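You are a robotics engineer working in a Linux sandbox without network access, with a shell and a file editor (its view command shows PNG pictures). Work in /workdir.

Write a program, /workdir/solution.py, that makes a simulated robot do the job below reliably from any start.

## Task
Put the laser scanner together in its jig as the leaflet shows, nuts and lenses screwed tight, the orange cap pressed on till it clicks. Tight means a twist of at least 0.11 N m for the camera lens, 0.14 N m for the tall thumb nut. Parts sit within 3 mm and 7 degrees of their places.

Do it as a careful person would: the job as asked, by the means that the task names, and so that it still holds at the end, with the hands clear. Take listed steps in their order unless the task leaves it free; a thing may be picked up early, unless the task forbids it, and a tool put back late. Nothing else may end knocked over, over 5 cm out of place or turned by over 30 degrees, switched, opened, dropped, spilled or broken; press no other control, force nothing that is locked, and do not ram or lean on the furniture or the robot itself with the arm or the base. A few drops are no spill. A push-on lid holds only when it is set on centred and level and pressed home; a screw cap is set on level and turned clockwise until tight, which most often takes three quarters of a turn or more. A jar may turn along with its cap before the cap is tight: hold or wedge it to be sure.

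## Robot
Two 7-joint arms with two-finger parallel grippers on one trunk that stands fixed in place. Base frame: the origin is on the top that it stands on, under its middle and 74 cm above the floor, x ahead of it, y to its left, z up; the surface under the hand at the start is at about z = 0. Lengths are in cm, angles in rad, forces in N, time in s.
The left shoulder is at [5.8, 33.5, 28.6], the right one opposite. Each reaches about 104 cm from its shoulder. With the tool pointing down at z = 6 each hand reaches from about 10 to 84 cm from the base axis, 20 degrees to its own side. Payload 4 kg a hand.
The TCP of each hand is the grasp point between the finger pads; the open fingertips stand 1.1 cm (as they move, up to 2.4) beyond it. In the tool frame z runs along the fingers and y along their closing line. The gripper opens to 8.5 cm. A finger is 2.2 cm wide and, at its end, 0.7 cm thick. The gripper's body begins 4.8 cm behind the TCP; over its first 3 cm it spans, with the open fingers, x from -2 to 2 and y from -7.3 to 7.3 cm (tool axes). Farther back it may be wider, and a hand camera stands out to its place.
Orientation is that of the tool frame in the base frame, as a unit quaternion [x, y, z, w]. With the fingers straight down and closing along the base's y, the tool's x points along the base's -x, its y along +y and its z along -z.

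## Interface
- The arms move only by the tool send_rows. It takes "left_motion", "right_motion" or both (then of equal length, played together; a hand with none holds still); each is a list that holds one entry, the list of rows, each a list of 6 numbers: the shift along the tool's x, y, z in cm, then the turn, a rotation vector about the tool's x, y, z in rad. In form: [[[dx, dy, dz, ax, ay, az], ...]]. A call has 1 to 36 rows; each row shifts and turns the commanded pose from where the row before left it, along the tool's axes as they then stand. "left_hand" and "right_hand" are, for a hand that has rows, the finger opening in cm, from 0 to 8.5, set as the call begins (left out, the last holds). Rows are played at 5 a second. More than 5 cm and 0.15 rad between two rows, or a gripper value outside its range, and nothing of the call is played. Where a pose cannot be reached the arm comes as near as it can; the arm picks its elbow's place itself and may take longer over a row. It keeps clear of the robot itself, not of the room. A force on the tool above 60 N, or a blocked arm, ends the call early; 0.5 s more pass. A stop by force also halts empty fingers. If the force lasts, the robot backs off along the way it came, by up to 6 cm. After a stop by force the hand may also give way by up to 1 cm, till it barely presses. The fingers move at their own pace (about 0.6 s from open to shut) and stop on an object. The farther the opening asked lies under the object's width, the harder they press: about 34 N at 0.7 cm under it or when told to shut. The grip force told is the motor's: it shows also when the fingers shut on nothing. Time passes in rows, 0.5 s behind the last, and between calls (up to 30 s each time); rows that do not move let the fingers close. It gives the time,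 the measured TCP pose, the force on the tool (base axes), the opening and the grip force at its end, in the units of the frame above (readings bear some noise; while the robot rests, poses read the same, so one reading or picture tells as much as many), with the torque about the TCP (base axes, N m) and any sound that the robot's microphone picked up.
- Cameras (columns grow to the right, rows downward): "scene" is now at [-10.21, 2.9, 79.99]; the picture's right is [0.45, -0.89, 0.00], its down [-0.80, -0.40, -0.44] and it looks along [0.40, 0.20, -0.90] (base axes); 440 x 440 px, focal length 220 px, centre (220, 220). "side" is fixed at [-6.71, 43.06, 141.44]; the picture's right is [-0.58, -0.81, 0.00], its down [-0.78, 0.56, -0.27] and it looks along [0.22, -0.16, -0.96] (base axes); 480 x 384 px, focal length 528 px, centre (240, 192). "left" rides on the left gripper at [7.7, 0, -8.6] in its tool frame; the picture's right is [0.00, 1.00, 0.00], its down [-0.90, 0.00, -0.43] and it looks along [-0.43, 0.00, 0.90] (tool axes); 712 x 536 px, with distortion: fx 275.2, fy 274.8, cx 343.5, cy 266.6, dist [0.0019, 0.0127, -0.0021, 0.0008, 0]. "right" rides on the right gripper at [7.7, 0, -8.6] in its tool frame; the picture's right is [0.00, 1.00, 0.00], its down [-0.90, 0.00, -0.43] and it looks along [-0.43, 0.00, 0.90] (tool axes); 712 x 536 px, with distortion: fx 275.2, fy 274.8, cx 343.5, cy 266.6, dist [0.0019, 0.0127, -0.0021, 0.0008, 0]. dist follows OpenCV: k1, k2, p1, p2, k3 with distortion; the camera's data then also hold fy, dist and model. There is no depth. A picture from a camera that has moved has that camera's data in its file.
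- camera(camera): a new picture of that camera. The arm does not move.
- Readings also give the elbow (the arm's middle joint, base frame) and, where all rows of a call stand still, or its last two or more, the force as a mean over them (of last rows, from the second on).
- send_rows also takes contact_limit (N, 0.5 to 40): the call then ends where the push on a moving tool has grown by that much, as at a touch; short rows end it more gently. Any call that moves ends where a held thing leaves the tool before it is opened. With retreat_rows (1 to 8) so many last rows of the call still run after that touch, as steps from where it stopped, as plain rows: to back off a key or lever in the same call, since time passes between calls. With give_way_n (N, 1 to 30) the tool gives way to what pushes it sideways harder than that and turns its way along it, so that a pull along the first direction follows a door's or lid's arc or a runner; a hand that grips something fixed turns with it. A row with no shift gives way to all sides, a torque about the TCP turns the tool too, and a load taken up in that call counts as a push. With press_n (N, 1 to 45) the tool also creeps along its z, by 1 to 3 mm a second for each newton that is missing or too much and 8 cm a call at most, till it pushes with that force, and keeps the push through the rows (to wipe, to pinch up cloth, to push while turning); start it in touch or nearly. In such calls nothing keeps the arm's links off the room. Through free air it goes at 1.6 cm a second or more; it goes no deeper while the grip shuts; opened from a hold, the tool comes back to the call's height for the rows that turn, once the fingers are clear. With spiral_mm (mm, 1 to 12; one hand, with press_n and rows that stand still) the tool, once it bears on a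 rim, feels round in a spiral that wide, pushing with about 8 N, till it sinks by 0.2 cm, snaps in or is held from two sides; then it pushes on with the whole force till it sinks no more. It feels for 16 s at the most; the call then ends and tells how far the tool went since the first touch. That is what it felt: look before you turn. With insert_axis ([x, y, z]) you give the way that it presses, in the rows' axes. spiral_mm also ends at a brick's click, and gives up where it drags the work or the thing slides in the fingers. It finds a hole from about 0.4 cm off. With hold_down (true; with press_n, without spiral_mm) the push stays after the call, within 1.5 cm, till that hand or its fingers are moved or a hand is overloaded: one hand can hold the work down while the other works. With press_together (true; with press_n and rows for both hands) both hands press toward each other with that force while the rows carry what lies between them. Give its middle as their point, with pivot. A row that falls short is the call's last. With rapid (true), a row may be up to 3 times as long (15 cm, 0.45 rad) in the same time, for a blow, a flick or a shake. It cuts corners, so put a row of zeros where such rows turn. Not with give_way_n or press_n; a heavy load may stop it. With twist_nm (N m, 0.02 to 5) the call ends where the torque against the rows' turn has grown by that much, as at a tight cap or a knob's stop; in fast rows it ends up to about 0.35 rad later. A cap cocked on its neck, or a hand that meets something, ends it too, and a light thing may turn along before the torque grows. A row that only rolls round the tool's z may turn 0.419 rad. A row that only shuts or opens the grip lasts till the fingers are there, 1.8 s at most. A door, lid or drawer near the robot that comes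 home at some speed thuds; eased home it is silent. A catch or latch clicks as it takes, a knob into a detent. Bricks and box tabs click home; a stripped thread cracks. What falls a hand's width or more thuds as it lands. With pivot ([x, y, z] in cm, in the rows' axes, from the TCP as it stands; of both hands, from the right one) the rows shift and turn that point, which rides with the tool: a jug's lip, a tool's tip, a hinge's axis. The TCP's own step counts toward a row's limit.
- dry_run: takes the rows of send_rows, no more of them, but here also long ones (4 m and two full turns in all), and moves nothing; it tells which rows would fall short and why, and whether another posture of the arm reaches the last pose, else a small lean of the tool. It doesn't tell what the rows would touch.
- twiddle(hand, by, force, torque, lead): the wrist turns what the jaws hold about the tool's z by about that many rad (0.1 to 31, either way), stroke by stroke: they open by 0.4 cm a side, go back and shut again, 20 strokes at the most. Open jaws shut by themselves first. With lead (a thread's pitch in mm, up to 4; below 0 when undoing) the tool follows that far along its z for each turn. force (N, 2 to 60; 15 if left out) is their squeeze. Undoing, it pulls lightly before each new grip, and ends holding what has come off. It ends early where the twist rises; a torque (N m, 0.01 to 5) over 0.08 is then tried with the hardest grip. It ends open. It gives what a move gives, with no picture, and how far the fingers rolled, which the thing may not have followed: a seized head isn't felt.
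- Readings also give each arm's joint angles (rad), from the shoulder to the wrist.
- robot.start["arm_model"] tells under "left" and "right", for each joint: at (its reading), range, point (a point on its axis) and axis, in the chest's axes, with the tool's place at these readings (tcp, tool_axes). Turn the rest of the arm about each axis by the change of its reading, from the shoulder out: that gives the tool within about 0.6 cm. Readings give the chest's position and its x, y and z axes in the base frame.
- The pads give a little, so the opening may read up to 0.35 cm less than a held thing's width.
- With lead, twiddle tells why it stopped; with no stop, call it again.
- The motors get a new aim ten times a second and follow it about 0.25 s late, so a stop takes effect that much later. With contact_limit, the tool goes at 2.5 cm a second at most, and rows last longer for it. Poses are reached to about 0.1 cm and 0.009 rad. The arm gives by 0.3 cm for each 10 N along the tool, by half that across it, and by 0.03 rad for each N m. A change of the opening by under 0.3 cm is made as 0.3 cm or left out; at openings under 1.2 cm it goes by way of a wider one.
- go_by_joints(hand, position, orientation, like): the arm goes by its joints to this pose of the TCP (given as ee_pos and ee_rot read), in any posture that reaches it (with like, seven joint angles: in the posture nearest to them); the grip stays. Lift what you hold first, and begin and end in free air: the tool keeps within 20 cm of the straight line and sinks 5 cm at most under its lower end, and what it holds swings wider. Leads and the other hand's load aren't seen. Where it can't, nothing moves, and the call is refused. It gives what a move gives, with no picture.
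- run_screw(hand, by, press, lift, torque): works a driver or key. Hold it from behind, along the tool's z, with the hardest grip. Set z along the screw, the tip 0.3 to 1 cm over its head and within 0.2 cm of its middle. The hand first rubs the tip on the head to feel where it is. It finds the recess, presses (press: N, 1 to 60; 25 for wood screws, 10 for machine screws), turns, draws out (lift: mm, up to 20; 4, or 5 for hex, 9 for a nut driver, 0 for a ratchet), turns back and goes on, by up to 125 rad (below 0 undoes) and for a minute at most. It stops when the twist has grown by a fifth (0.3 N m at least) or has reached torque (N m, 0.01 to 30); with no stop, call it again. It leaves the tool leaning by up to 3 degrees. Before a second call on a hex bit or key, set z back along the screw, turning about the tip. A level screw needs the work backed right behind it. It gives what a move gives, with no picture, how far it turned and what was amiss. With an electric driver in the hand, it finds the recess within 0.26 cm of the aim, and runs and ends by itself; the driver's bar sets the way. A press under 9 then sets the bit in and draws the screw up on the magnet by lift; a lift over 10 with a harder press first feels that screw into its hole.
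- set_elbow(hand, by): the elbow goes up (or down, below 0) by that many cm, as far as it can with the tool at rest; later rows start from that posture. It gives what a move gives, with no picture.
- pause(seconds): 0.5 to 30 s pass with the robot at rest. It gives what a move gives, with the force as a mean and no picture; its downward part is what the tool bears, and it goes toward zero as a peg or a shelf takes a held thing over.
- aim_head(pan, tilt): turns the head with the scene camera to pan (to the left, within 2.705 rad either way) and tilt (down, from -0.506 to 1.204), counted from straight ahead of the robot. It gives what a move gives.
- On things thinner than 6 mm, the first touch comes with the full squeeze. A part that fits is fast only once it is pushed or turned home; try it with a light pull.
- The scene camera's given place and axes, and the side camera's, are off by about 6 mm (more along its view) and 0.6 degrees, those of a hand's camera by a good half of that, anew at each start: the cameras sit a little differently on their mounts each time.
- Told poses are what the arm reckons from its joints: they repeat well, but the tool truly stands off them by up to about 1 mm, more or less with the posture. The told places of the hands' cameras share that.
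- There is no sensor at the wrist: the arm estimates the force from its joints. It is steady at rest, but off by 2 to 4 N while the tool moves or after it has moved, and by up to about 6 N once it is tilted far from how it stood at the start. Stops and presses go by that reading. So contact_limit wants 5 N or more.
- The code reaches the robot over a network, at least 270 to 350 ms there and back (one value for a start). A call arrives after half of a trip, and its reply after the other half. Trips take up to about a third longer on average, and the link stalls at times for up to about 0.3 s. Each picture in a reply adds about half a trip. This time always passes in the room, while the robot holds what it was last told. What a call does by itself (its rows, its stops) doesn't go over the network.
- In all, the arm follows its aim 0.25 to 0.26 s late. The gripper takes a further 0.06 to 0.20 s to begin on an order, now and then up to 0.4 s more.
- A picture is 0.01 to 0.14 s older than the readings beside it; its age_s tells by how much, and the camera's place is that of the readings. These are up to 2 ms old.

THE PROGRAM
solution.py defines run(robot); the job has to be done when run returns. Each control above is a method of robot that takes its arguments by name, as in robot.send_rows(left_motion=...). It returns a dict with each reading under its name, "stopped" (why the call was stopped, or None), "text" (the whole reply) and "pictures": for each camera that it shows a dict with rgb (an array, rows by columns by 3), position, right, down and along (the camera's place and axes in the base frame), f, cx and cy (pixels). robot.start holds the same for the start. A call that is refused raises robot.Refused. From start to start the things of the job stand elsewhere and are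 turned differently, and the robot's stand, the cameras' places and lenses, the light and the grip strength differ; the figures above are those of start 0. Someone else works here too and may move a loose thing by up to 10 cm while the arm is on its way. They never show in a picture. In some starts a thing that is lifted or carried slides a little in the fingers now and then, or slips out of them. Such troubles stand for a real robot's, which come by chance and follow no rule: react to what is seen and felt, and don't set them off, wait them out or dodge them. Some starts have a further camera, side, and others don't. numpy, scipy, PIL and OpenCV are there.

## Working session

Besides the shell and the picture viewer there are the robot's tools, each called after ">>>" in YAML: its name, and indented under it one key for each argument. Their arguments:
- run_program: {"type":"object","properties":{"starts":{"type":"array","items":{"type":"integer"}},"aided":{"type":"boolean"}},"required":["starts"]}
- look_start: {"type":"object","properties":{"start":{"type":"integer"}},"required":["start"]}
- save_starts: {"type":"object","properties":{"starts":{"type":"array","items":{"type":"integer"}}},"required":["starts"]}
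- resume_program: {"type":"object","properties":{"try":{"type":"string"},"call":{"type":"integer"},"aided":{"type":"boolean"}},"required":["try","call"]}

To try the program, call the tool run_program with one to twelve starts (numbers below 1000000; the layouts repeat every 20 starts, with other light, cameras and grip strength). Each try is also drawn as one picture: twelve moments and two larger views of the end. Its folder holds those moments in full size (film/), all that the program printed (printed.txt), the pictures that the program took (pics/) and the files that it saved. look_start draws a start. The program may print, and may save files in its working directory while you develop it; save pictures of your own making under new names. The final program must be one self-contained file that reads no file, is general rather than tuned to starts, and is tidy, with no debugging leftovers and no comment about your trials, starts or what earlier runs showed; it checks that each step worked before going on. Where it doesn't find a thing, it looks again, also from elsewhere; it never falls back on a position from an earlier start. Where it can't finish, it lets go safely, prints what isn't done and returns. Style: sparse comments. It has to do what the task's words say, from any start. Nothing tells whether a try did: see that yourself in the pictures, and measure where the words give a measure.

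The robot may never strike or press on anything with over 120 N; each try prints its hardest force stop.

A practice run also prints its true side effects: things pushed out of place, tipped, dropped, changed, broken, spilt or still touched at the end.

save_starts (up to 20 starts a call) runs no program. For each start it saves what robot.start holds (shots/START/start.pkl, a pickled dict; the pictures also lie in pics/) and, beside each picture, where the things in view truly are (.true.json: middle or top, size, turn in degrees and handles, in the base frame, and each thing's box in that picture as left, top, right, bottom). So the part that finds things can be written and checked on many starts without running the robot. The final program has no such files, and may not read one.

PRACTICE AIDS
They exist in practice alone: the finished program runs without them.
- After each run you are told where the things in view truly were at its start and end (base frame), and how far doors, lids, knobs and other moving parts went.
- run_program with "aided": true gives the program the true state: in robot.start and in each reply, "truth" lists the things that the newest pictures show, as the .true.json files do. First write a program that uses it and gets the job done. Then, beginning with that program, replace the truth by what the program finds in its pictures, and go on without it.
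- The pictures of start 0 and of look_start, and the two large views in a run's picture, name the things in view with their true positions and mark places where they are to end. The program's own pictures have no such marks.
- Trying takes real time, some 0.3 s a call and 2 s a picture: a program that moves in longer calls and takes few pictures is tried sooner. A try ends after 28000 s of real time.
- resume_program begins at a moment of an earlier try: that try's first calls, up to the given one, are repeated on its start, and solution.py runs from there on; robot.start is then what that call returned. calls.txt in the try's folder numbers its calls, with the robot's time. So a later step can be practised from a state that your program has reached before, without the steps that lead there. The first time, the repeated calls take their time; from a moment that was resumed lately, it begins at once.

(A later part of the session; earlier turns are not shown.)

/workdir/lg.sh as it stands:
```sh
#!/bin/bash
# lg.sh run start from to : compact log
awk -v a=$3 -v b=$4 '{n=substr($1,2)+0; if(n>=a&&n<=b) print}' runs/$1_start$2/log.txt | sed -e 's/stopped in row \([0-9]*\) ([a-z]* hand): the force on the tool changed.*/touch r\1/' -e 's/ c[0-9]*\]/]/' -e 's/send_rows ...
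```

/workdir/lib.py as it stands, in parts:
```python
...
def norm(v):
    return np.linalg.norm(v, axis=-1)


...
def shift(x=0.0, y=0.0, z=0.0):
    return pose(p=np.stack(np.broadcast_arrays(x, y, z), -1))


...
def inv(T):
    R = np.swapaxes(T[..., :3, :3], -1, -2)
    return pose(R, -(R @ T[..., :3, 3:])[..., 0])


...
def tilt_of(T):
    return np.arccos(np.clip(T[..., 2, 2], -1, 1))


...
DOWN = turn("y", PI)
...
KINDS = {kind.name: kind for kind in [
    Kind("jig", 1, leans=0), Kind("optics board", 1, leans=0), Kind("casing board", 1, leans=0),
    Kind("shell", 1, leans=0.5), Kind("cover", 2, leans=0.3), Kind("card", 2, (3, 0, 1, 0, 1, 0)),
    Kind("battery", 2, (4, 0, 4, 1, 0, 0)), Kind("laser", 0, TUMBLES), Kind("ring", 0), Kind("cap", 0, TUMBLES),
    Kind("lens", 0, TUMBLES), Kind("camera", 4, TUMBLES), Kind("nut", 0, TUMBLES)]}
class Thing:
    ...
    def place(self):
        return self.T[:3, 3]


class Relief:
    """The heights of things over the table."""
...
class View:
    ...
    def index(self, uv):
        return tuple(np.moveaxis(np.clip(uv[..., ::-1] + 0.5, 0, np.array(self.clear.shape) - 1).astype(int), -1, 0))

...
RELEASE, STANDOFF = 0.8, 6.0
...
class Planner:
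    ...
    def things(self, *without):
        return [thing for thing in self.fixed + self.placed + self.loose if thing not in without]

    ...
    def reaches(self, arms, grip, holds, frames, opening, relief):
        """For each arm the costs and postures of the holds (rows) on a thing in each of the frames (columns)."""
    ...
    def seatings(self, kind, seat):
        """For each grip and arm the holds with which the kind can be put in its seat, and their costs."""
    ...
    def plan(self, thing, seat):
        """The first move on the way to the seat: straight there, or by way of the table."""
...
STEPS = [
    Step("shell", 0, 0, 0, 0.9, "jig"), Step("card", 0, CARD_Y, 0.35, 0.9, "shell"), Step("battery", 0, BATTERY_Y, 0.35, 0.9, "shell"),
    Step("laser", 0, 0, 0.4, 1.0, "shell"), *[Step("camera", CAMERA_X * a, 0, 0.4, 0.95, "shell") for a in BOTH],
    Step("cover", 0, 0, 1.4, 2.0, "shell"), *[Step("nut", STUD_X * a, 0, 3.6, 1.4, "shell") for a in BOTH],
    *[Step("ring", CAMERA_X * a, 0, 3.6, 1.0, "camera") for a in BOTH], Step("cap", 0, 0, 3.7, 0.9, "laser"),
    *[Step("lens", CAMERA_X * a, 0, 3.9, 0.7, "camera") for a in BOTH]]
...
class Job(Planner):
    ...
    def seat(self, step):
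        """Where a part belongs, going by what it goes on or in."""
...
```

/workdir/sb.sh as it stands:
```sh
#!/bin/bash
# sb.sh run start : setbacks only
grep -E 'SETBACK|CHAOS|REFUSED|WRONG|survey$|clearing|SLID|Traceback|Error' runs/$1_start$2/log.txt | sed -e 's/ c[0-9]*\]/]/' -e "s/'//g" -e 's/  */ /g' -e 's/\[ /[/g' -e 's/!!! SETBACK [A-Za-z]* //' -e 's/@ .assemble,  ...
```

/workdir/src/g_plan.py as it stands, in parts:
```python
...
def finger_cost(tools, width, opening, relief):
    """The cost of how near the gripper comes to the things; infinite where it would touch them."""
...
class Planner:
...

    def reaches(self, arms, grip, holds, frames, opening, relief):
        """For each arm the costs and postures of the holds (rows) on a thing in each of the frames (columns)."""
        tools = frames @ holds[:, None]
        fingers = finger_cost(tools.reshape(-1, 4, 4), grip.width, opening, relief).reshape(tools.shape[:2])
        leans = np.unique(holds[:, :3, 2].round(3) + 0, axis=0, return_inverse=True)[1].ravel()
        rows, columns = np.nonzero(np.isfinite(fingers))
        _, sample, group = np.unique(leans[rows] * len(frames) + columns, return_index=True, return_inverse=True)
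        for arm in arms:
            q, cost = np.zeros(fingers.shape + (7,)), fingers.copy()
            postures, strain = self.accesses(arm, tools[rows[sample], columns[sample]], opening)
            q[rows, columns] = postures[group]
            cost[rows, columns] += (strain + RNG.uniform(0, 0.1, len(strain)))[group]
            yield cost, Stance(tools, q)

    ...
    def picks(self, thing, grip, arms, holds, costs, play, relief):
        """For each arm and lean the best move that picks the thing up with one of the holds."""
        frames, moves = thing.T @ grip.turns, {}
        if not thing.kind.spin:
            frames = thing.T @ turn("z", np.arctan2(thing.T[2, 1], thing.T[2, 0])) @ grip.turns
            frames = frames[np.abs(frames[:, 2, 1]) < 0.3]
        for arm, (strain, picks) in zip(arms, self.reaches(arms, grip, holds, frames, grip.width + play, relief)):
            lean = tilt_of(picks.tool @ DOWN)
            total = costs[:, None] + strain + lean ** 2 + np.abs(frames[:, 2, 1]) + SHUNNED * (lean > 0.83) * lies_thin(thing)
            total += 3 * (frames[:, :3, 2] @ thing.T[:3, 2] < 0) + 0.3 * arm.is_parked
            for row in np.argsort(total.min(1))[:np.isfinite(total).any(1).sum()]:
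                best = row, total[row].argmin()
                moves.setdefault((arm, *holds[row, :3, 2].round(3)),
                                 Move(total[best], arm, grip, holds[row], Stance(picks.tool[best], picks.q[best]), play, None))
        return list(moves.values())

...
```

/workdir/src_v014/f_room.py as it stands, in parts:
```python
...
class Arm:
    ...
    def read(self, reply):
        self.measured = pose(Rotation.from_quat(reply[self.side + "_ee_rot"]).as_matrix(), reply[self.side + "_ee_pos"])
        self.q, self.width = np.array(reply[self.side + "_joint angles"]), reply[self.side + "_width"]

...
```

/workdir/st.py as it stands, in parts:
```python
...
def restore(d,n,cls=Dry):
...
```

>>> run_program:
  starts: [1041,1043,1045,1047,1015,1010,1048,1049,1053,1056]
  aided: true

```text
start 1041: the program ran to its end; ended at 2538 s after 748 calls; force stops 0; side effects: none; picture: runs/024_start1041/film.png
truly, at the start (base frame, cm): assembly jig middle [24.9, 24.4, 1.2], turned 6.0 degrees; back shell middle [36.0, 58.1, 4.0], turned -98.0 degrees; flat battery middle [11.7, 57.1, 0.5], turned -93.0 degrees; circuit card middle [16.4, 48.5, 2.1], turned -90.0 degrees; front cover middle [25.4, 54.0, 1.9], turned -90.0 degrees; laser module middle [28.2, 3.2, 2.9], turned -75.0 degrees; camera module middle [38.1, 6.4, 2.9], turned 161.0 degrees; lamp ring middle [13.8, 10.6, 1.0], turned 11.0 degrees; camera module middle [37.4, -15.6, 2.5], turned -115.0 degrees; lamp ring middle [29.9, -14.9, 1.0], turned -23.0 degrees; camera lens middle [19.7, 9.8, 2.5], turned -111.0 degrees; tall thumb nut middle [22.0, 2.8, 2.0], turned -79.0 degrees; camera lens middle [14.5, -1.1, 2.5], turned -135.0 degrees; tall thumb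 nut middle [20.0, -9.0, 2.0], turned 162.0 degrees; laser window cap middle [28.8, -4.1, 1.5], turned 125.0 degrees; optics parts board middle [26.4, -2.0, 1.0], turned -90.0 degrees
truly, at the end (base frame, cm): assembly jig middle [24.9, 24.4, 1.2], turned 6.0 degrees; back shell middle [24.2, 24.3, 4.0], turned 6.0 degrees; circuit card middle [24.7, 26.2, 3.2], turned -174.0 degrees; front cover middle [24.8, 24.4, 4.0], turned -174.0 degrees; laser module middle [24.9, 24.4, 4.0], turned -38.0 degrees; camera module middle [32.0, 25.1, 4.0], turned 97.0 degrees; lamp ring middle [32.0, 25.1, 5.6], turned -75.0 degrees; camera module middle [17.7, 23.7, 4.0], turned -173.0 degrees; lamp ring middle [17.7, 23.7, 5.6], turned 72.0 degrees; camera lens middle [32.0, 25.1, 7.1], turned -55.0 degrees; tall thumb nut middle [28.0, 24.7, 6.2], turned -121.0 degrees; camera lens middle [17.7, 23.7, 7.1], turned -172.0 degrees; tall thumb nut middle [21.8, 24.1, 6.2], turned -173.0 degrees; laser window cap middle [24.9, 24.4, 5.9], turned 41.0 degrees; casing parts board middle [26.4, 54.0, 0.8], turned -90.0 degrees
Setback: the fingers missed the battery.
Setback: the battery is not in its place.
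Setback: the battery slipped out.
Setback: the lens doesn't draw tight.

start 1043: the program ran to its end; ended at 1765 s after 640 calls; force stops 0; side effects: none; picture: runs/024_start1043/film.png
truly, at the start (base frame, cm): assembly jig middle [29.9, 6.3, 1.2], turned -75.0 degrees; back shell middle [43.7, 41.6, 3.9], turned -102.0 degrees; flat battery middle [26.2, 46.6, 2.1], turned -99.0 degrees; circuit card middle [24.4, 35.3, 2.1], turned -99.0 degrees; front cover middle [31.7, 44.3, 1.9], turned 78.0 degrees; laser module middle [35.7, -28.3, 2.9], turned -79.0 degrees; camera module middle [47.7, -18.6, 2.9], turned 94.0 degrees; lamp ring middle [34.2, -17.0, 1.3], turned -107.0 degrees; camera module middle [50.8, -33.5, 2.5], turned -114.0 degrees; lamp ring middle [37.3, -34.5, 1.1], turned 92.0 degrees; camera lens middle [34.6, -23.1, 2.5], turned -174.0 degrees; tall thumb nut middle [40.7, -15.5, 2.0], turned 65.0 degrees; camera lens middle [21.1, -37.3, 1.4], turned 144.0 degrees; tall thumb nut middle [48.1, -25.0, 2.0], turned -138.0 degrees; laser window cap middle [25.8, -23.4, 1.5], turned 14.0 degrees; laser scanner leaflet middle [63.0, 1.6, 13.3], turned -90.0 degrees
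truly, at the end (base frame, cm): assembly jig middle [29.9, 6.3, 1.2], turned -75.0 degrees; back shell middle [29.7, 7.0, 4.0], turned -75.0 degrees; circuit card middle [31.7, 6.8, 3.2], turned -76.0 degrees; front cover middle [29.9, 6.3, 4.0], turned -75.0 degrees; laser module middle [29.9, 6.3, 4.0], turned -46.0 degrees; camera module middle [28.0, 13.3, 4.0], turned -166.0 degrees; lamp ring middle [31.8, -0.7, 5.6], turned -72.0 degrees; camera module middle [31.7, -0.6, 4.0], turned 16.0 degrees; lamp ring middle [28.0, 13.3, 5.6], turned -118.0 degrees; camera lens middle [31.7, -0.6, 7.1], turned -134.0 degrees; tall thumb nut middle [29.1, 9.3, 6.2], turned 69.0 degrees; camera lens middle [28.0, 13.3, 7.1], turned -79.0 degrees; tall thumb nut middle [30.7, 3.3, 6.2], turned -121.0 degrees; laser window cap middle [29.9, 6.3, 5.9], turned 63.0 degrees; casing parts board middle [35.1, 39.1, 0.8], turned -99.0 degrees
Setback: the fingers missed the nut.

start 1045: the program ran to its end; ended at 1795 s after 601 calls; force stops 0; side effects: none; picture: runs/024_start1045/film.png
truly, at the start (base frame, cm): assembly jig middle [35.5, 22.2, 1.2], turned -105.0 degrees; back shell middle [39.3, 52.3, 3.9], turned 98.0 degrees; flat battery middle [24.1, 59.8, 2.1], turned -71.0 degrees; circuit card middle [21.4, 43.5, 2.1], turned -90.0 degrees; front cover middle [30.4, 49.0, 1.9], turned -90.0 degrees; laser module middle [38.0, -18.8, 2.9], turned 32.0 degrees; camera module middle [27.7, -13.1, 2.9], turned 109.0 degrees; lamp ring middle [33.4, 0.5, 1.3], turned -90.0 degrees; camera module middle [45.4, -9.7, 2.6], turned 120.0 degrees; lamp ring middle [18.0, 0.2, 1.1], turned 29.0 degrees; camera lens middle [39.8, -0.8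, 2.5], turned 30.0 degrees; tall thumb nut middle [21.2, -10.5, 2.0], turned 171.0 degrees; camera lens middle [45.5, -23.5, 1.4], turned -159.0 degrees; tall thumb nut middle [33.2, -17.8, 2.0], turned 47.0 degrees; laser window cap middle [27.9, 0.6, 1.5], turned -69.0 degrees; laser scanner leaflet middle [56.7, 17.2, 13.3], turned -90.0 degrees
truly, at the end (base frame, cm): assembly jig middle [35.5, 22.2, 1.2], turned -105.0 degrees; back shell middle [35.7, 22.9, 4.0], turned -106.0 degrees; flat battery middle [33.7, 22.7, 3.2], turned -106.0 degrees; circuit card middle [37.3, 21.7, 3.2], turned 74.0 degrees; front cover middle [35.5, 22.2, 4.0], turned 74.0 degrees; laser module middle [35.5, 22.2, 4.0], turned 103.0 degrees; camera module middle [37.4, 29.2, 4.0], turned -105.0 degrees; lamp ring middle [33.6, 15.3, 5.6], turned 175.0 degrees; camera module middle [33.6, 15.3, 4.0], turned 166.0 degrees; lamp ring middle [37.4, 29.2, 5.6], turned -65.0 degrees; camera lens middle [33.6, 15.3, 7.1], turned 24.0 degrees; tall thumb nut middle [34.7, 19.3, 6.2], turned 173.0 degrees; camera lens middle [37.4, 29.2, 7.1], turned 9.0 degrees; tall thumb nut middle [36.3, 25.2, 6.2], turned 91.0 degrees; laser window cap middle [35.5, 22.2, 5.9], turned -61.0 degrees; casing parts board middle [31.4, 49.0, 0.8], turned -90.0 degrees

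start 1047: the program ran to its end; ended at 1879 s after 655 calls; force stops 0; side effects: none; picture: runs/024_start1047/film.png
truly, at the start (base frame, cm): assembly jig middle [23.4, 17.3, 1.2], turned -166.0 degrees; back shell middle [35.2, 59.8, 3.7], turned -70.0 degrees; flat battery middle [12.3, 59.3, 1.8], turned 32.0 degrees; circuit card middle [16.4, 43.5, 2.1], turned -90.0 degrees; front cover middle [23.7, 55.8, 1.9], turned 91.0 degrees; laser module middle [27.8, 1.3, 2.9], turned -8.0 degrees; camera module middle [14.9, -5.3, 2.9], turned -80.0 degrees; lamp ring middle [34.6, -1.2, 1.3], turned -114.0 degrees; camera module middle [41.0, -17.8, 2.5], turned 80.0 degrees; lamp ring middle [21.7, -19.3, 1.1], turned 44.0 degrees; camera lens middle [14.4, 3.9, 2.5], turned 154.0 degrees; tall thumb nut middle [31.1, 6.0, 1.2], turned -159.0 degrees; camera lens middle [22.5, -12.2, 2.5], turned 21.0 degrees; tall thumb nut middle [28.0, -5.4, 2.0], turned -129.0 degrees; laser window cap middle [14.4, -15.3, 1.5], turned -91.0 degrees; laser scanner leaflet middle [52.7, 24.2, 13.3], turned -92.0 degrees
truly, at the end (base frame, cm): assembly jig middle [23.4, 17.3, 1.2], turned -166.0 degrees; back shell middle [24.1, 17.5, 4.0], turned -167.0 degrees; flat battery middle [23.0, 19.1, 3.2], turned 13.0 degrees; circuit card middle [23.9, 15.5, 3.2], turned -166.0 degrees; front cover middle [23.4, 17.3, 4.0], turned 13.0 degrees; laser module middle [23.4, 17.3, 4.0], turned -56.0 degrees; camera module middle [16.4, 15.6, 4.0], turned -167.0 degrees; lamp ring middle [16.4, 15.7, 5.6], turned -134.0 degrees; camera module middle [30.4, 19.0, 4.0], turned 105.0 degrees; lamp ring middle [30.4, 18.9, 5.6], turned 149.0 degrees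; camera lens middle [16.4, 15.6, 7.1], turned 124.0 degrees; tall thumb nut middle [20.4, 16.6, 6.2], turned -134.0 degrees; camera lens middle [30.4, 19.0, 7.1], turned 1.0 degrees; tall thumb nut middle [26.4, 18.0, 6.2], turned -110.0 degrees; laser window cap middle [23.4, 17.3, 5.9], turned 136.0 degrees; casing parts board middle [26.4, 49.0, 0.8], turned -90.0 degrees
Setback: the battery slipped out.
Setback: the battery slipped out.

start 1015: the program ran to its end; ended at 1892 s after 695 calls; force stops 0; side effects: none; picture: runs/024_start1015/film.png
truly, at the start (base frame, cm): assembly jig middle [35.6, 19.1, 1.2], turned 31.0 degrees; back shell middle [47.9, 53.3, 4.0], turned 54.0 degrees; flat battery middle [29.2, 55.7, 2.1], turned 69.0 degrees; circuit card middle [24.5, 43.0, 2.1], turned -96.0 degrees; front cover middle [34.0, 47.4, 1.9], turned -96.0 degrees; laser module middle [52.4, -16.1, 0.9], turned 90.0 degrees; camera module middle [42.2, -16.3, 2.9], turned -114.0 degrees; lamp ring middle [35.7, -2.8, 1.3], turned -131.0 degrees; camera module middle [33.4, -17.6, 2.9], turned -94.0 degrees; lamp ring middle [22.9, -20.2, 1.1], turned -161.0 degrees; camera lens middle [24.7, -0.6, 2.5], turned -44.0 degrees; tall thumb nut middle [30.7, -23.5, 2.0], turned -89.0 degrees; camera lens middle [27.4, -10.0, 2.5], turned -88.0 degrees; tall thumb nut middle [53.4, -19.6, 1.1], turned 89.0 degrees; laser window cap middle [46.4, -24.9, 1.1], turned -104.0 degrees; laser scanner leaflet middle [62.3, 18.2, 13.3], turned -92.0 degrees
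truly, at the end (base frame, cm): assembly jig middle [35.6, 19.1, 1.2], turned 31.0 degrees; back shell middle [35.0, 18.8, 4.0], turned 31.0 degrees; flat battery middle [36.6, 17.6, 3.2], turned 31.0 degrees; circuit card middle [34.7, 20.8, 3.2], turned -149.0 degrees; front cover middle [35.7, 19.1, 4.0], turned 31.0 degrees; laser module middle [35.6, 19.1, 4.0], turned 176.0 degrees; camera module middle [29.4, 15.4, 4.0], turned -58.0 degrees; lamp ring middle [41.9, 22.8, 5.6], turned -133.0 degrees; camera module middle [41.8, 22.8, 4.0], turned 31.0 degrees; lamp ring middle [29.5, 15.4, 5.6], turned -165.0 degrees; camera lens middle [41.8, 22.8, 7.1], turned 2.0 degrees; tall thumb nut middle [32.9, 17.5, 6.2], turned -142.0 degrees; camera lens middle [29.4, 15.4, 7.1], turned -37.0 degrees; tall thumb nut middle [38.3, 20.7, 6.2], turned 45.0 degrees; laser window cap middle [35.6, 19.1, 5.9], turned 44.0 degrees; casing parts board middle [35.0, 47.3, 0.8], turned -96.0 degrees
Setback: the laser slipped out.

start 1010: the program ran to its end; ended at 2172 s after 811 calls; force stops 0; side effects: none; picture: runs/024_start1010/film.png
truly, at the start (base frame, cm): assembly jig middle [28.4, 8.9, 1.2], turned -5.0 degrees; back shell middle [42.7, 37.4, 4.0], turned 82.0 degrees; flat battery middle [16.0, 34.8, 0.5], turned 91.0 degrees; circuit card middle [21.4, 23.5, 2.1], turned -90.0 degrees; front cover middle [31.6, 36.8, 1.9], turned 90.0 degrees; laser module middle [16.1, -18.5, 0.9], turned 91.0 degrees; camera module middle [14.7, -26.6, 1.5], turned 90.0 degrees; lamp ring middle [33.1, -15.2, 1.3], turned -13.0 degrees; camera module middle [26.6, -16.0, 2.9], turned -45.0 degrees; lamp ring middle [25.9, -26.1, 1.3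], turned 128.0 degrees; camera lens middle [43.8, -20.6, 2.5], turned 104.0 degrees; tall thumb nut middle [43.6, -15.6, 2.0], turned -171.0 degrees; camera lens middle [47.4, -27.4, 1.4], turned 92.0 degrees; tall thumb nut middle [38.7, -23.4, 2.0], turned 27.0 degrees; laser window cap middle [26.7, -39.6, 1.2], turned -65.0 degrees; laser scanner leaflet middle [57.2, 2.7, 13.3], turned -90.0 degrees
truly, at the end (base frame, cm): assembly jig middle [28.4, 8.9, 1.2], turned -5.0 degrees; back shell middle [27.7, 9.0, 4.0], turned -5.0 degrees; flat battery middle [28.3, 7.1, 3.2], turned 175.0 degrees; circuit card middle [28.6, 10.8, 3.2], turned 175.0 degrees; front cover middle [28.5, 8.9, 4.0], turned -5.0 degrees; laser module middle [28.4, 8.9, 4.0], turned -50.0 degrees; camera module middle [35.6, 8.2, 4.0], turned -95.0 degrees; lamp ring middle [21.3, 9.6, 5.6], turned 13.0 degrees; camera module middle [21.3, 9.6, 4.0], turned -4.0 degrees; lamp ring middle [35.6, 8.2, 5.6], turned -178.0 degrees; camera lens middle [35.6, 8.2, 7.1], turned 107.0 degrees; tall thumb nut middle [31.5, 8.6, 6.2], turned 167.0 degrees; camera lens middle [21.3, 9.6, 7.1], turned 162.0 degrees; tall thumb nut middle [25.3, 9.2, 6.2], turned -20.0 degrees; laser window cap middle [28.4, 8.9, 5.9], turned 13.0 degrees; casing parts board middle [31.4, 29.0, 0.8], turned -90.0 degrees
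Setback: the camera slipped out.

start 1048: the program ran to its end; ended at 538 s after 252 calls; force stops 0; side effects: none; picture: runs/024_start1048/film.png
truly, at the start (base frame, cm): assembly jig middle [29.5, 25.8, 1.2], turned -108.0 degrees; back shell middle [47.8, 64.9, 3.8], turned 122.0 degrees; flat battery middle [25.3, 58.6, 2.1], turned -3.0 degrees; circuit card middle [24.7, 52.2, 2.1], turned -92.0 degrees; front cover middle [33.8, 57.5, 1.9], turned -92.0 degrees; laser module middle [39.7, -11.7, 2.9], turned -68.0 degrees; camera module middle [45.8, 9.0, 2.9], turned 47.0 degrees; lamp ring middle [36.5, 3.2, 1.3], turned 76.0 degrees; camera module middle [53.0, -0.3, 1.5], turned 9.0 degrees; lamp ring middle [39.6, -6.0, 1.3], turned -117.0 degrees; camera lens middle [32.8, -7.4, 2.5], turned 47.0 degrees; tall thumb nut middle [22.7, 1.6, 1.2], turned 141.0 degrees; camera lens middle [30.0, -18.7, 1.4], turned -177.0 degrees; tall thumb nut middle [24.9, -5.6, 2.0], turned 84.0 degrees; laser window cap middle [22.5, 8.7, 1.1], turned 17.0 degrees; optics parts board middle [36.4, -2.0, 1.0], turned -90.0 degrees
truly, at the end (base frame, cm): assembly jig middle [29.5, 25.8, 1.2], turned -108.0 degrees; back shell middle [29.7, 26.4, 4.0], turned -108.0 degrees; flat battery middle [40.3, 79.2, 1.3], turned 35.0 degrees; circuit card middle [31.3, 25.1, 3.2], turned -109.0 degrees; front cover middle [33.8, 57.5, 1.9], turned -92.0 degrees; laser module middle [39.7, -11.7, 2.9], turned -68.0 degrees; camera module middle [45.8, 9.0, 2.9], turned 47.0 degrees; lamp ring middle [36.5, 3.2, 1.3], turned 76.0 degrees; camera module middle [53.0, -0.3, 1.5], turned 9.0 degrees; lamp ring middle [39.6, -6.0, 1.3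], turned -117.0 degrees; camera lens middle [32.8, -7.4, 2.5], turned 47.0 degrees; tall thumb nut middle [22.7, 1.6, 1.2], turned 141.0 degrees; camera lens middle [30.0, -18.7, 1.4], turned -177.0 degrees; tall thumb nut middle [24.9, -5.6, 2.0], turned 84.0 degrees; laser window cap middle [22.5, 8.7, 1.1], turned 17.0 degrees; casing parts board middle [34.8, 57.4, 0.8], turned -92.0 degrees
Setback: the battery can't be put in as it is held.
Setback: the battery can't be put in as it is held.
Setback: the battery can't be put in as it is held.
Setback: the battery can't be put in as it is held.
Setback: the battery can't be put in as it is held.
Setback: the battery can't be put in as it is held.
Not done: battery, laser, camera, camera, cover, nut, nut, ring, ring, cap, lens, lens; DEV CAP the battery can't be put in as it is held.

start 1049: the program ran to its end; ended at 1990 s after 658 calls; force stops 0; side effects: none; picture: runs/024_start1049/film.png
truly, at the start (base frame, cm): assembly jig middle [32.7, 24.6, 1.2], turned -173.0 degrees; back shell middle [42.1, 59.9, 4.1], turned -81.0 degrees; flat battery middle [26.6, 65.8, 2.1], turned 43.0 degrees; circuit card middle [24.7, 51.4, 2.1], turned -81.0 degrees; front cover middle [34.7, 52.7, 1.9], turned -83.0 degrees; laser module middle [32.6, 3.9, 2.9], turned -132.0 degrees; camera module middle [27.2, 8.5, 2.9], turned 99.0 degrees; lamp ring middle [39.4, 8.7, 1.3], turned 26.0 degrees; camera module middle [47.9, -10.4, 2.9], turned 151.0 degrees; lamp ring middle [35.5, -9.4, 1.3], turned -123.0 degrees; camera lens middle [28.7, -18.4, 1.4], turned 8.0 degrees; tall thumb nut middle [44.8, -3.9, 2.0], turned -63.0 degrees; camera lens middle [34.0, -1.4, 2.5], turned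 -53.0 degrees; tall thumb nut middle [41.8, -18.2, 1.2], turned -68.0 degrees; laser window cap middle [46.0, 4.0, 1.5], turned 53.0 degrees; casing parts board middle [33.7, 58.4, 0.8], turned -81.0 degrees
truly, at the end (base frame, cm): assembly jig middle [32.7, 24.6, 1.2], turned -173.0 degrees; back shell middle [33.4, 24.7, 4.0], turned -174.0 degrees; flat battery middle [32.5, 26.5, 3.2], turned 6.0 degrees; circuit card middle [32.9, 22.8, 3.2], turned -174.0 degrees; front cover middle [32.7, 24.6, 4.0], turned -174.0 degrees; laser module middle [32.7, 24.6, 4.0], turned -145.0 degrees; camera module middle [25.6, 23.8, 4.0], turned 8.0 degrees; lamp ring middle [39.9, 25.5, 5.6], turned 5.0 degrees; camera module middle [39.9, 25.4, 4.0], turned 98.0 degrees; lamp ring middle [25.6, 23.9, 5.6], turned -137.0 degrees; camera lens middle [39.9, 25.4, 7.1], turned -34.0 degrees; tall thumb nut middle [35.8, 25.0, 6.2], turned 80.0 degrees; camera lens middle [25.6, 23.8, 7.1], turned -56.0 degrees; tall thumb nut middle [29.6, 24.3, 6.2], turned -113.0 degrees; laser window cap middle [32.7, 24.6, 5.9], turned -71.0 degrees; casing parts board middle [33.7, 58.4, 0.8], turned -81.0 degrees

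start 1053: the program ran to its end; ended at 1821 s after 623 calls; force stops 0; side effects: none; picture: runs/024_start1053/film.png
truly, at the start (base frame, cm): assembly jig middle [26.5, 2.1, 1.2], turned 174.0 degrees; back shell middle [34.2, 33.7, 4.1], turned -93.0 degrees; flat battery middle [25.0, 27.2, 2.1], turned 53.0 degrees; circuit card middle [15.4, 29.0, 2.1], turned -93.0 degrees; front cover middle [23.5, 43.9, 1.9], turned -78.0 degrees; laser module middle [32.5, -30.2, 2.9], turned 129.0 degrees; camera module middle [37.4, -17.9, 2.9], turned -76.0 degrees; lamp ring middle [38.6, -26.8, 1.3], turned 55.0 degrees; camera module middle [15.2, -23.0, 2.9], turned -10.0 degrees; lamp ring middle [22.6, -20.8, 1.3], turned 140.0 degrees; camera lens middle [29.7, -16.4, 2.5], turned -175.0 degrees; tall thumb nut middle [26.8, -9.0, 1.2], turned 113.0 degrees; camera lens middle [23.3, -27.0, 2.5], turned 161.0 degrees; tall thumb nut middle [8.5, -12.2, 1.2], turned -144.0 degrees; laser window cap middle [35.6, -12.5, 1.5], turned -6.0 degrees; laser scanner leaflet middle [52.7, 5.9, 13.3], turned -88.0 degrees
truly, at the end (base frame, cm): assembly jig middle [26.5, 2.1, 1.2], turned 174.0 degrees; back shell middle [27.2, 2.0, 4.0], turned 174.0 degrees; flat battery middle [26.7, 3.9, 3.2], turned -6.0 degrees; circuit card middle [26.3, 0.3, 3.2], turned -6.0 degrees; front cover middle [26.5, 2.1, 4.0], turned 174.0 degrees; laser module middle [26.5, 2.1, 4.0], turned 120.0 degrees; camera module middle [33.6, 1.4, 4.0], turned 85.0 degrees; lamp ring middle [33.7, 1.4, 5.6], turned 126.0 degrees; camera module middle [19.3, 2.9, 4.0], turned -5.0 degrees; lamp ring middle [19.3, 2.9, 5.6], turned -147.0 degrees; camera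 lens middle [19.3, 2.9, 7.1], turned 134.0 degrees; tall thumb nut middle [23.4, 2.4, 6.2], turned 156.0 degrees; camera lens middle [33.6, 1.4, 7.1], turned -157.0 degrees; tall thumb nut middle [29.6, 1.8, 6.2], turned -132.0 degrees; laser window cap middle [26.5, 2.1, 5.9], turned 39.0 degrees; casing parts board middle [25.7, 34.0, 0.8], turned -93.0 degrees
Setback: there is no free way for the right arm.

start 1056: the program ran to its end; ended at 1894 s after 706 calls; force stops 0; side effects: none; picture: runs/024_start1056/film.png
truly, at the start (base frame, cm): assembly jig middle [31.9, 12.3, 1.2], turned -37.0 degrees; back shell middle [43.5, 48.5, 3.6], turned -71.0 degrees; flat battery middle [15.2, 45.9, 0.5], turned -64.0 degrees; circuit card middle [21.1, 33.5, 2.1], turned -89.0 degrees; front cover middle [30.0, 39.1, 1.9], turned -89.0 degrees; laser module middle [23.8, -29.2, 2.9], turned 157.0 degrees; camera module middle [19.3, -28.5, 2.9], turned -9.0 degrees; lamp ring middle [17.9, -22.4, 1.2], turned -165.0 degrees; camera module middle [40.7, -6.2, 2.9], turned 128.0 degrees; lamp ring middle [30.5, -22.5, 1.3], turned -101.0 degrees; camera lens middle [26.1, -10.8, 2.5], turned 140.0 degrees; tall thumb nut middle [32.2, -4.2, 1.2], turned -170.0 degrees; camera lens middle [36.3, -16.5, 2.5], turned -50.0 degrees; tall thumb nut middle [23.5, -21.1, 2.0], turned 117.0 degrees; laser window cap middle [16.9, -9.0, 1.0], turned 75.0 degrees; optics parts board middle [31.2, -17.6, 1.0], turned -91.0 degrees
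truly, at the end (base frame, cm): assembly jig middle [31.9, 12.3, 1.2], turned -37.0 degrees; back shell middle [31.3, 12.7, 4.0], turned -37.0 degrees; circuit card middle [33.0, 13.8, 3.2], turned -37.0 degrees; front cover middle [31.9, 12.3, 4.0], turned 143.0 degrees; laser module middle [31.9, 12.3, 4.0], turned -164.0 degrees; camera module middle [26.1, 16.6, 4.0], turned -36.0 degrees; lamp ring middle [26.2, 16.6, 5.6], turned 144.0 degrees; camera module middle [37.6, 8.0, 4.0], turned 143.0 degrees; lamp ring middle [37.7, 7.9, 5.6], turned -127.0 degrees; camera lens middle [26.1, 16.6, 7.1], turned 179.0 degrees; tall thumb nut middle [29.4, 14.1, 6.2], turned 175.0 degrees; camera lens middle [37.6, 8.0, 7.1], turned -53.0 degrees; tall thumb nut middle [34.4, 10.4, 6.2], turned 103.0 degrees; laser window cap middle [31.9, 12.3, 5.9], turned -150.0 degrees; casing parts board middle [31.0, 39.1, 0.8], turned -89.0 degrees
Setback: there is no free way for the left arm.
```

```bash
cd /workdir; ./lg.sh 024 1048 85 175 170 | grep -v "contact_limit\|right_hand: 8.5\|left_hand: 8.5\|=== att\|\] pick\|find .*pics" | cut -c1-170; ./sb.sh 024 1053 200; ./sb.sh 024 1056 200;  ./sb.sh 024 1041 200
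```

```text
[87 t234] align dz -0.04 moved [-0.01 0.01] jig [29.6 25.89 1.19] tilt 0 | true tilt 0 err [0.1 0.09 -0.01] dyaw -0.5
[87 t234] fit sight 0.80 pics [22, 23, 24] moved [0.02 -0.05 -0.03] 0.1deg shell [29.61 25.84 3.97] tilt 0 | true tilt 0 err [0.13 0.1 -0.03] dyaw -0.5
[87 t234] fit sight 0.46 pics [22, 23, 24] moved [-0.01 -0.01 -0.07] 0.2deg shell [29.59 25.87 4.28] tilt 0 | true tilt 0 err [0.1 0.14 0.28] dyaw -0.6
[87 t234] fit sight 0.40 pics [22, 23, 24] moved [0.01 -0.06 -0.04] 0.3deg shell [29.61 25.83 4.66] tilt 0 | true tilt 0 err [0.12 0.1 0.66] dyaw -0.5
[87 t234] sight 0.80 shell [29.61 25.84 3.97] tilt 0 | true tilt 0 err [0.13 0.1 -0.03] dyaw -0.5
[87 t234] verdict True 
[87 t234] plan left w0.3 play 1.4 cost 1.7 lean 0 hold [0. -0. 2.58] seat
[94 t248] 0.63 card [24.8 52.32 2.01] tilt 0 | true tilt 0 err [0.1 0.12 -0.09] dyaw 0.2
[94 t248] plan left w0.3 play 1.4 cost 1.8 lean 0 hold [0. -0. 2.58] seat
[95 t252] . left {left_hand: 1.7} p [27.76 55.26 10.41] F [0.8 1.8 -0.8] w 1.68 g 0.1 
[97 t255] fit pick 0.88 pics [28] moved [-0.06 0.04 0. ] 0.3deg card [24.74 52.36 2.02] tilt 0 | true tilt 0 err [0.04 0.16 -0.08] dyaw 0.4
[100 t261] . left {left_hand: 0.0} p [24.69 52.26 4.66] F [-0.5 0.2 1.2] w 0.28 g 26.6 
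[101 t263] insert
[111 t277] held moved [-0. -0.01 0. ] [0. 0. -0.] card [31.36 25.28 5.27] tilt 0 | true tilt 0 err [0.06 0.08 -0.03] dyaw -0.2
[111 t277] align dz -0.04 moved [-0.02 -0.01] jig [29.57 25.88 1.19] tilt 0 | true tilt 0 err [0.07 0.08 -0.01] dyaw -0.6
[113 t282] lower stopped 0.09 above
[114 t284] . left {press_n: 8} p [31.31 25.15 5.75] F [-0.5 0.5 8.1] w 0.28 g 26.9 
[115 t286] . left {left_hand: 1.1} p [31.3 25.15 5.76] F [-0.7 0.6 -0.7] w 1.08 g 0.0 
[124 t299] align dz -0.01 moved [0.01 -0. ] jig [29.58 25.88 1.19] tilt 0 | true tilt 0 err [0.08 0.08 -0.01] dyaw -0.5
[124 t299] fit sight 0.68 pics [30, 31, 32] moved [0.01 -0.02 -0. ] 1.2deg card [31.37 25.22 3.1 ] tilt 1 | true tilt 0 err [0.07 0.12 -0.1 ] dyaw 0.3
[124 t299] fit sight 0.38 pics [30, 31, 32] moved [0.02 -0.03 0.09] 1.7deg card [31.38 25.21 3.54] tilt 2 | true tilt 0 err [0.08 0.11 0.34] dyaw 0.3
[124 t299] fit sight 0.10 pics [30, 31, 32] moved [0.04 -0.04 0.15] 1.9deg card [31.4 25.2 3.95] tilt 2 | true tilt 0 err [0.1 0.1 0.75] dyaw 0.3
[124 t299] sight 0.68 card [31.37 25.22 3.1 ] tilt 1 | true tilt 0 err [0.07 0.12 -0.1 ] dyaw 0.3
[124 t299] verdict True 
[124 t299] plan left w1.0 play 1.4 cost 3.1 lean 7 hold [-0.31 -0. 2.65] seat
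[131 t312] 0.58 battery [25.42 58.7 2.01] tilt 0 | true tilt 0 err [0.12 0.1 -0.09] dyaw -0.1
[131 t312] plan left w1.0 play 1.4 cost 3.1 lean 7 hold [-0.31 -0. 2.65] seat
[132 t315] . left {left_hand: 2.4} p [26.96 62.67 10.47] F [0.3 -0.5 0.7] w 2.4 g 0.2 
[134 t321] fit pick 0.70 pics [36] moved [0.04 0.05 -0.02] 0.7deg battery [25.46 58.75 2. ] tilt 1 | true tilt 0 err [0.16 0.15 -0.1 ] dyaw -0.1
[137 t327] . left {left_hand: 0.0} p [25.39 58.7 4.71] F [1. 0.1 0.5] w 1.0 g 31.5 
[138 t329] insert
[138 t329] !!! SETBACK Setback the battery cant be put in as it is held @ [assemble, advance, carry, insert, hover]
[138 t329] put_aside
[138 t329] set_down
[146 t342] lower stopped -0.02 above
[147 t344] . left {left_hand: 2.4} p [33.1 77.21 3.91] F [1.1 -0.3 0.3] w 2.4 g 0.1 
[148 t345] plan left w1.0 play 1.4 cost 3.0 lean 8 hold [-0.31 -0. 2.65] seat
[155 t355] 0.53 battery [33.14 77.25 1.08] tilt 1 | true tilt 0 err [0.14 0.05 -0.22] dyaw -0.5
[155 t355] plan left w1.0 play 1.4 cost 3.0 lean 8 hold [-0.31 -0. 2.65] seat
[156 t358] . left {left_hand: 2.4} p [34.31 78.29 10.56] F [0. 0.1 0. ] w 2.36 g 0.1 
[158 t361] fit pick 0.64 pics [40] moved [-0.02 0.03 0.01] 0.4deg battery [33.11 77.28 1.27] tilt 1 | true tilt 0 err [0.11 0.08 -0.03] dyaw -0.1
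[161 t367] . left {left_hand: 0.0} p [33. 77.23 3.99] F [0.8 0.6 1.4] w 1.0 g 31.8 
[162 t368] insert
[162 t368] !!! SETBACK Setback the battery cant be put in as it is held @ [assemble, advance, carry, insert, hover]
[162 t368] put_aside
[162 t368] set_down
[166 t376] lower stopped 0.04 above
[167 t378] . left {left_hand: 2.4} p [35.35 78.08 3.99] F [1.3 0.7 -0.7] w 2.4 g 0.1 
[168 t379] plan left w1.0 play 1.4 cost 3.0 lean 8 hold [-0.31 -0. 2.65] seat
[82 t230] there is no free way for the right arm @ carry, locate, look_closely, look, travel, fly, route]
[605 t1688] held SLID moved [-0.04 0.01 0.39] [0. -1. 0.] lens [33.53 1.34 8.64] tilt 1 | true tilt 1 err [-0.17 -0.06 -0.36]
[552 t1427] there is no free way for the left arm @ carry, set_down, travel, fly, route]
[131 t311] the fingers missed the battery @ carry, pick]
[195 t434] held SLID moved [-0.2 0.07 0.88] [0. -14. -0.] battery [24.66 22.47 4.45] tilt 14 | true tilt 1 err [-0.34 -0.03 -0.85] dyaw -0.6
[213 t472] the battery is not in its place @]
[244 t534] the battery slipped out @ carry, insert, hover, travel, fly, move, rows, call]
[674 t2188] the lens doesnt draw tight @ carry, screw]
```

```bash
cd /workdir; cat st.py; ls runs/024_start1048/*.pkl | tr '\n' ' '; sed -n 136,185p src/d_parts.py
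```

```text
from mock import *
import os
def restore(d,n,cls=Dry):
    fs=sorted(glob.glob(f'/workdir/runs/{d}/state*.pkl'),key=lambda f:int(os.path.basename(f)[5:-4]))
    f=[f for f in fs if int(os.path.basename(f)[5:-4])<=n][-1]; st=pickle.load(open(f,'rb'))
    rb=Mock(int(d.split('start')[1])%20); j=cls(rb); j.t0=0
    for k in('fixed','placed','loose'): setattr(j,k,[Thing(KINDS[n],T,m) for n,T,m in st[k]])
    j.room=Room.__new__(Room); j.room.__dict__.update(st['room'])
    for a,dd in zip(j.arms,st['arms']):
        a.mount[:]=dd['mount']; a.is_parked=dd['is_parked']; a.parking=j.parking(a); a.pose=a.told=dd['pose']; a.q=dd['q']; rb.q[a.side]=a.q; rb.T[a.side]=a.pose
    return j
runs/024_start1048/events.pkl runs/024_start1048/state124.pkl runs/024_start1048/state148.pkl runs/024_start1048/state168.pkl runs/024_start1048/state190.pkl runs/024_start1048/state210.pkl runs/024_start1048/state231.pkl runs/024_start1048/state46.pkl runs/024_start1048/state87.pkl class Relief:
    """The heights of things over the table."""
    CELL, CORNER, SIZE = 0.2, np.array([-15.0, -90.0]), (520, 1000)

    def __init__(self, things):
        self.heights = np.zeros(self.SIZE, np.float32)
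        for thing in things:
            points = apply(thing.T, thing.kind.skin[:, :3])
            np.maximum.at(self.heights.reshape(-1), self.cells(points), np.float32(points[:, 2]))
        self.grown = {}

    def cells(self, points):
        i, j = (np.clip((points[..., k] - self.CORNER[k]) / self.CELL, 0, self.SIZE[k] - 1).astype(int) for k in (0, 1))
        return i * self.SIZE[1] + j

    def over(self, points, margin):
        """The heights of points over the things, widened by the margin (below 0: narrowed)."""
        if margin not in self.grown:
            disc = cv2.getStructuringElement(cv2.MORPH_ELLIPSE, (2 * round(abs(margin) / self.CELL) + 1,) * 2)
            self.grown[margin] = (cv2.dilate if margin > 0 else cv2.erode)(self.heights, disc)
        return points[..., 2] - self.grown[margin].take(self.cells(points))

    def rested(self, kind, T, margin=-0.4):
        return raised(T, -self.over(spread(T, kind.hull), margin).min(-1))
```

```bash
cd /workdir; cat > t68.py <<'E'
from st import *
np.set_printoptions(precision=2,suppress=True,linewidth=170)
j=restore('024_start1048',148); step=STEPS[2]; seat=j.seat(step)
th=[t for t in j.loose if t.kind.name=='battery'][0]
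print([(t.kind.name,t.place.round(1)) for t in j.loose if norm(t.place-seat[:3,3])<18])
for grip,arms,holds,cost in j.seatings(th.kind,seat):
    o=np.argsort(cost)[:6]
    print(grip.width,arms[0].side,len(holds),[(inv(holds[i])[:3,3].round(2).tolist(),int(np.degrees(tilt_of(holds[i]@DOWN))),round(cost[i],1)) for i in o])
m=j.plan(th,seat); grip=m.grip; turns=grip.turns[grip.turns[:,2,2]>0]
for rel in Relief(j.fixed+j.placed),Relief(j.things(th)):
  for d in [(0,0,0),(0.05,0,0),(-0.05,0,0),(0,0.03,0),(0,-0.03,0),(0,0,0.03),(0,0,-0.03),(0,0,.1),(0,0,-.1)]:
    (c,s),=j.reaches([m.arm],grip,(m.hold@shift(*d))[None],seat@turns,grip.width+RELEASE,rel); print(d,c,end='; ')
  print()
E
python t68.py; sed -n 137,140p runs/024_start1048/calls.txt; grep -n "fit pick.*battery" -A4 runs/024_start1048/log.txt | cut -c1-160 | head -12
```

```text
[]
1.0 left 30 [([-0.31, -0.0, 2.65], 7, np.float64(2.5)), ([-0.31, -0.0, 2.52], 7, np.float64(2.5)), ([-0.59, -0.0, 2.65], 7, np.float64(2.5)), ([-0.59, -0.0, 2.52], 7, np.float64(2.6)), ([-0.31, -0.0, 2.39], 7, np.float64(2.6)), ([-0.59, -0.0, 2.78], 7, np.float64(2.6))]
1.0 right 76 [([0.0, -0.0, 2.52], 0, np.float64(1.2)), ([0.0, -0.0, 2.65], 0, np.float64(1.2)), ([0.0, -0.0, 2.39], 0, np.float64(1.2)), ([0.0, -0.0, 2.78], 0, np.float64(1.3)), ([0.0, -0.0, 2.91], 0, np.float64(1.4)), ([0.0, -0.0, 2.26], 0, np.float64(1.4))]
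7.0 left 24 [([0.56, 0.0, 1.91], 7, np.float64(3.7)), ([0.84, -0.0, 1.78], 7, np.float64(3.8)), ([0.56, 0.0, 1.78], 7, np.float64(3.8)), ([0.84, -0.0, 1.91], 7, np.float64(3.8)), ([0.84, -0.0, 1.65], 7, np.float64(3.8)), ([0.56, -0.0, 1.65], 7, np.float64(3.8))]
7.0 right 92 [([0.28, 0.0, 1.78], 0, np.float64(3.1)), ([0.28, -0.0, 1.91], 0, np.float64(3.1)), ([0.28, 0.0, 1.65], 0, np.float64(3.2)), ([0.28, 0.0, 1.78], 7, np.float64(3.2)), ([0.28, -0.0, 1.91], 7, np.float64(3.2)), ([0.56, 0.0, 1.78], 0, np.float64(3.3))]
(0, 0, 0) [[inf inf]]; (0.05, 0, 0) [[inf inf]]; (-0.05, 0, 0) [[inf inf]]; (0, 0.03, 0) [[inf inf]]; (0, -0.03, 0) [[inf inf]]; (0, 0, 0.03) [[inf inf]]; (0, 0, -0.03) [[inf inf]]; (0, 0, 0.1) [[inf inf]]; (0, 0, -0.1) [[inf inf]]; 
(0, 0, 0) [[inf inf]]; (0.05, 0, 0) [[inf inf]]; (-0.05, 0, 0) [[inf inf]]; (0, 0.03, 0) [[inf inf]]; (0, -0.03, 0) [[inf inf]]; (0, 0, 0.03) [[inf inf]]; (0, 0, -0.03) [[inf inf]]; (0, 0, 0.1) [[inf inf]]; (0, 0, -0.1) [[inf inf]]; 
137 327.0 s send_rows
138 328.6 s send_rows
139 330.2 s send_rows
140 331.6 s go_by_joints
98:[134 t321 c54]     fit pick 0.70 pics [36] moved [ 0.04  0.05 -0.02] 0.7deg battery [25.46 58.75  2.  ] tilt 1 | true tilt 0 err [ 0.16  0.15 -0.1 ] dyaw -0.
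99-[135 t323 c54]     . send_rows left {'contact_limit': 20} p [24.81 58.7   8.63] F [0.8 1.2 0. ] w 2.4 g 0.0  
100-[136 t326 c54]     . send_rows left {'contact_limit': 8} p [25.34 58.67  4.67] F [ 0.2  0.6 -0.1] w 2.4 g 0.0  
101-[137 t327 c54]     . send_rows left {'left_hand': 0.0} p [25.39 58.7   4.71] F [1.  0.1 0.5] w 1.0 g 31.5  
102-[138 t329 c54]   insert
--
118:[158 t361 c56]     fit pick 0.64 pics [40] moved [-0.02  0.03  0.01] 0.4deg battery [33.11 77.28  1.27] tilt 1 | true tilt 0 err [ 0.11  0.08 -0.03] dyaw -0
119-[159 t363 c56]     . send_rows left {'contact_limit': 20} p [32.46 77.15  7.92] F [-0.9  0.8  0.5] w 2.36 g 0.0  
120-[160 t365 c56]     . send_rows left {'contact_limit': 8} p [33.01 77.23  3.99] F [0.8 0.5 1.4] w 2.36 g 0.2  
121-[161 t367 c56]     . send_rows left {'left_hand': 0.0} p [33.   77.23  3.99] F [0.8 0.6 1.4] w 1.0 g 31.8  
122-[162 t368 c56]   insert
--
```

```bash
cd /workdir; cp -r src src_v024; python - <<'E'
p='src/g_plan.py'; s=open(p).read()
old=s[s.index('    def reaches(self'):s.index('        rows, columns = np.nonzero(np.isfinite(fingers))')]
new='''    def reaches(self, arms, grip, holds, frames, opening, relief, roughly=False):
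        """For each arm the costs and postures of the holds (rows) on a thing in each of the frames (columns).

        Roughly, one posture stands for all holds of the same lean.
        """
        tools = frames @ holds[:, None]
        fingers = finger_cost(tools.reshape(-1, 4, 4), grip.width, opening, relief).reshape(tools.shape[:2])
        leans = np.unique(holds[:, :3, 2].round(3) + 0, axis=0, return_inverse=True)[1].ravel() if roughly else np.arange(len(holds))
'''
s=s.replace(old,new)
s=s.replace("self.reaches(arms, grip, holds, frames, grip.width + play, relief))","self.reaches(arms, grip, holds, frames, grip.width + play, relief, True))")
open(p,'w').write(s)
E
python build.py dev_hook.py; cat > t69.py <<'E'
from st import *
j=restore('024_start1048',148)
for step in STEPS:
    t=time.process_time(); r=j.seatings(KINDS[step.name],j.seat(step)); print(step.name,f'{time.process_time()-t:.2f}',[len(x[2]) for x in r])
    if len(j.placed)<=STEPS.index(step): j.placed.append(Thing(KINDS[step.name],j.seat(step)))
E
python t69.py; sed -n 45,56p src/b_arm.py
```

```text
shell 0.07 []
card 0.07 []
battery 0.22 [12, 76, 24, 92]
laser 0.89 [297, 297]
camera 0.31 [195, 187]
camera 0.27 [195, 195]
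cover 1.20 [569, 569, 569, 522, 569, 522]
nut 0.09 [3, 3]
nut 0.06 [3, 3]
ring 0.10 [24, 24]
ring 0.10 [24, 24]
cap 0.07 [3, 3]
lens 0.07 [2, 2]
lens 0.04 [2]
         np.arctan2(sign * M[..., 2, 1], -sign * M[..., 2, 0])]
    return np.stack(q, -1) * JOINT_SIGNS[side]


def slack(q):
    """How far postures are from the joints' ends; negative where they won't do."""
    margins = JOINT_LIMITS - np.abs(q) - [0.1, 0.1, 0.1, 0.015, 0.1, 0.1, 0.1]
    return np.minimum((margins * [1, 1, 1, 4, 1, 1, 1]).min(-1), q[..., 3] - 0.3)


def follow(side, q, path):
    """The postures that the arm takes along a path of rows: it moves its joints least."""
```

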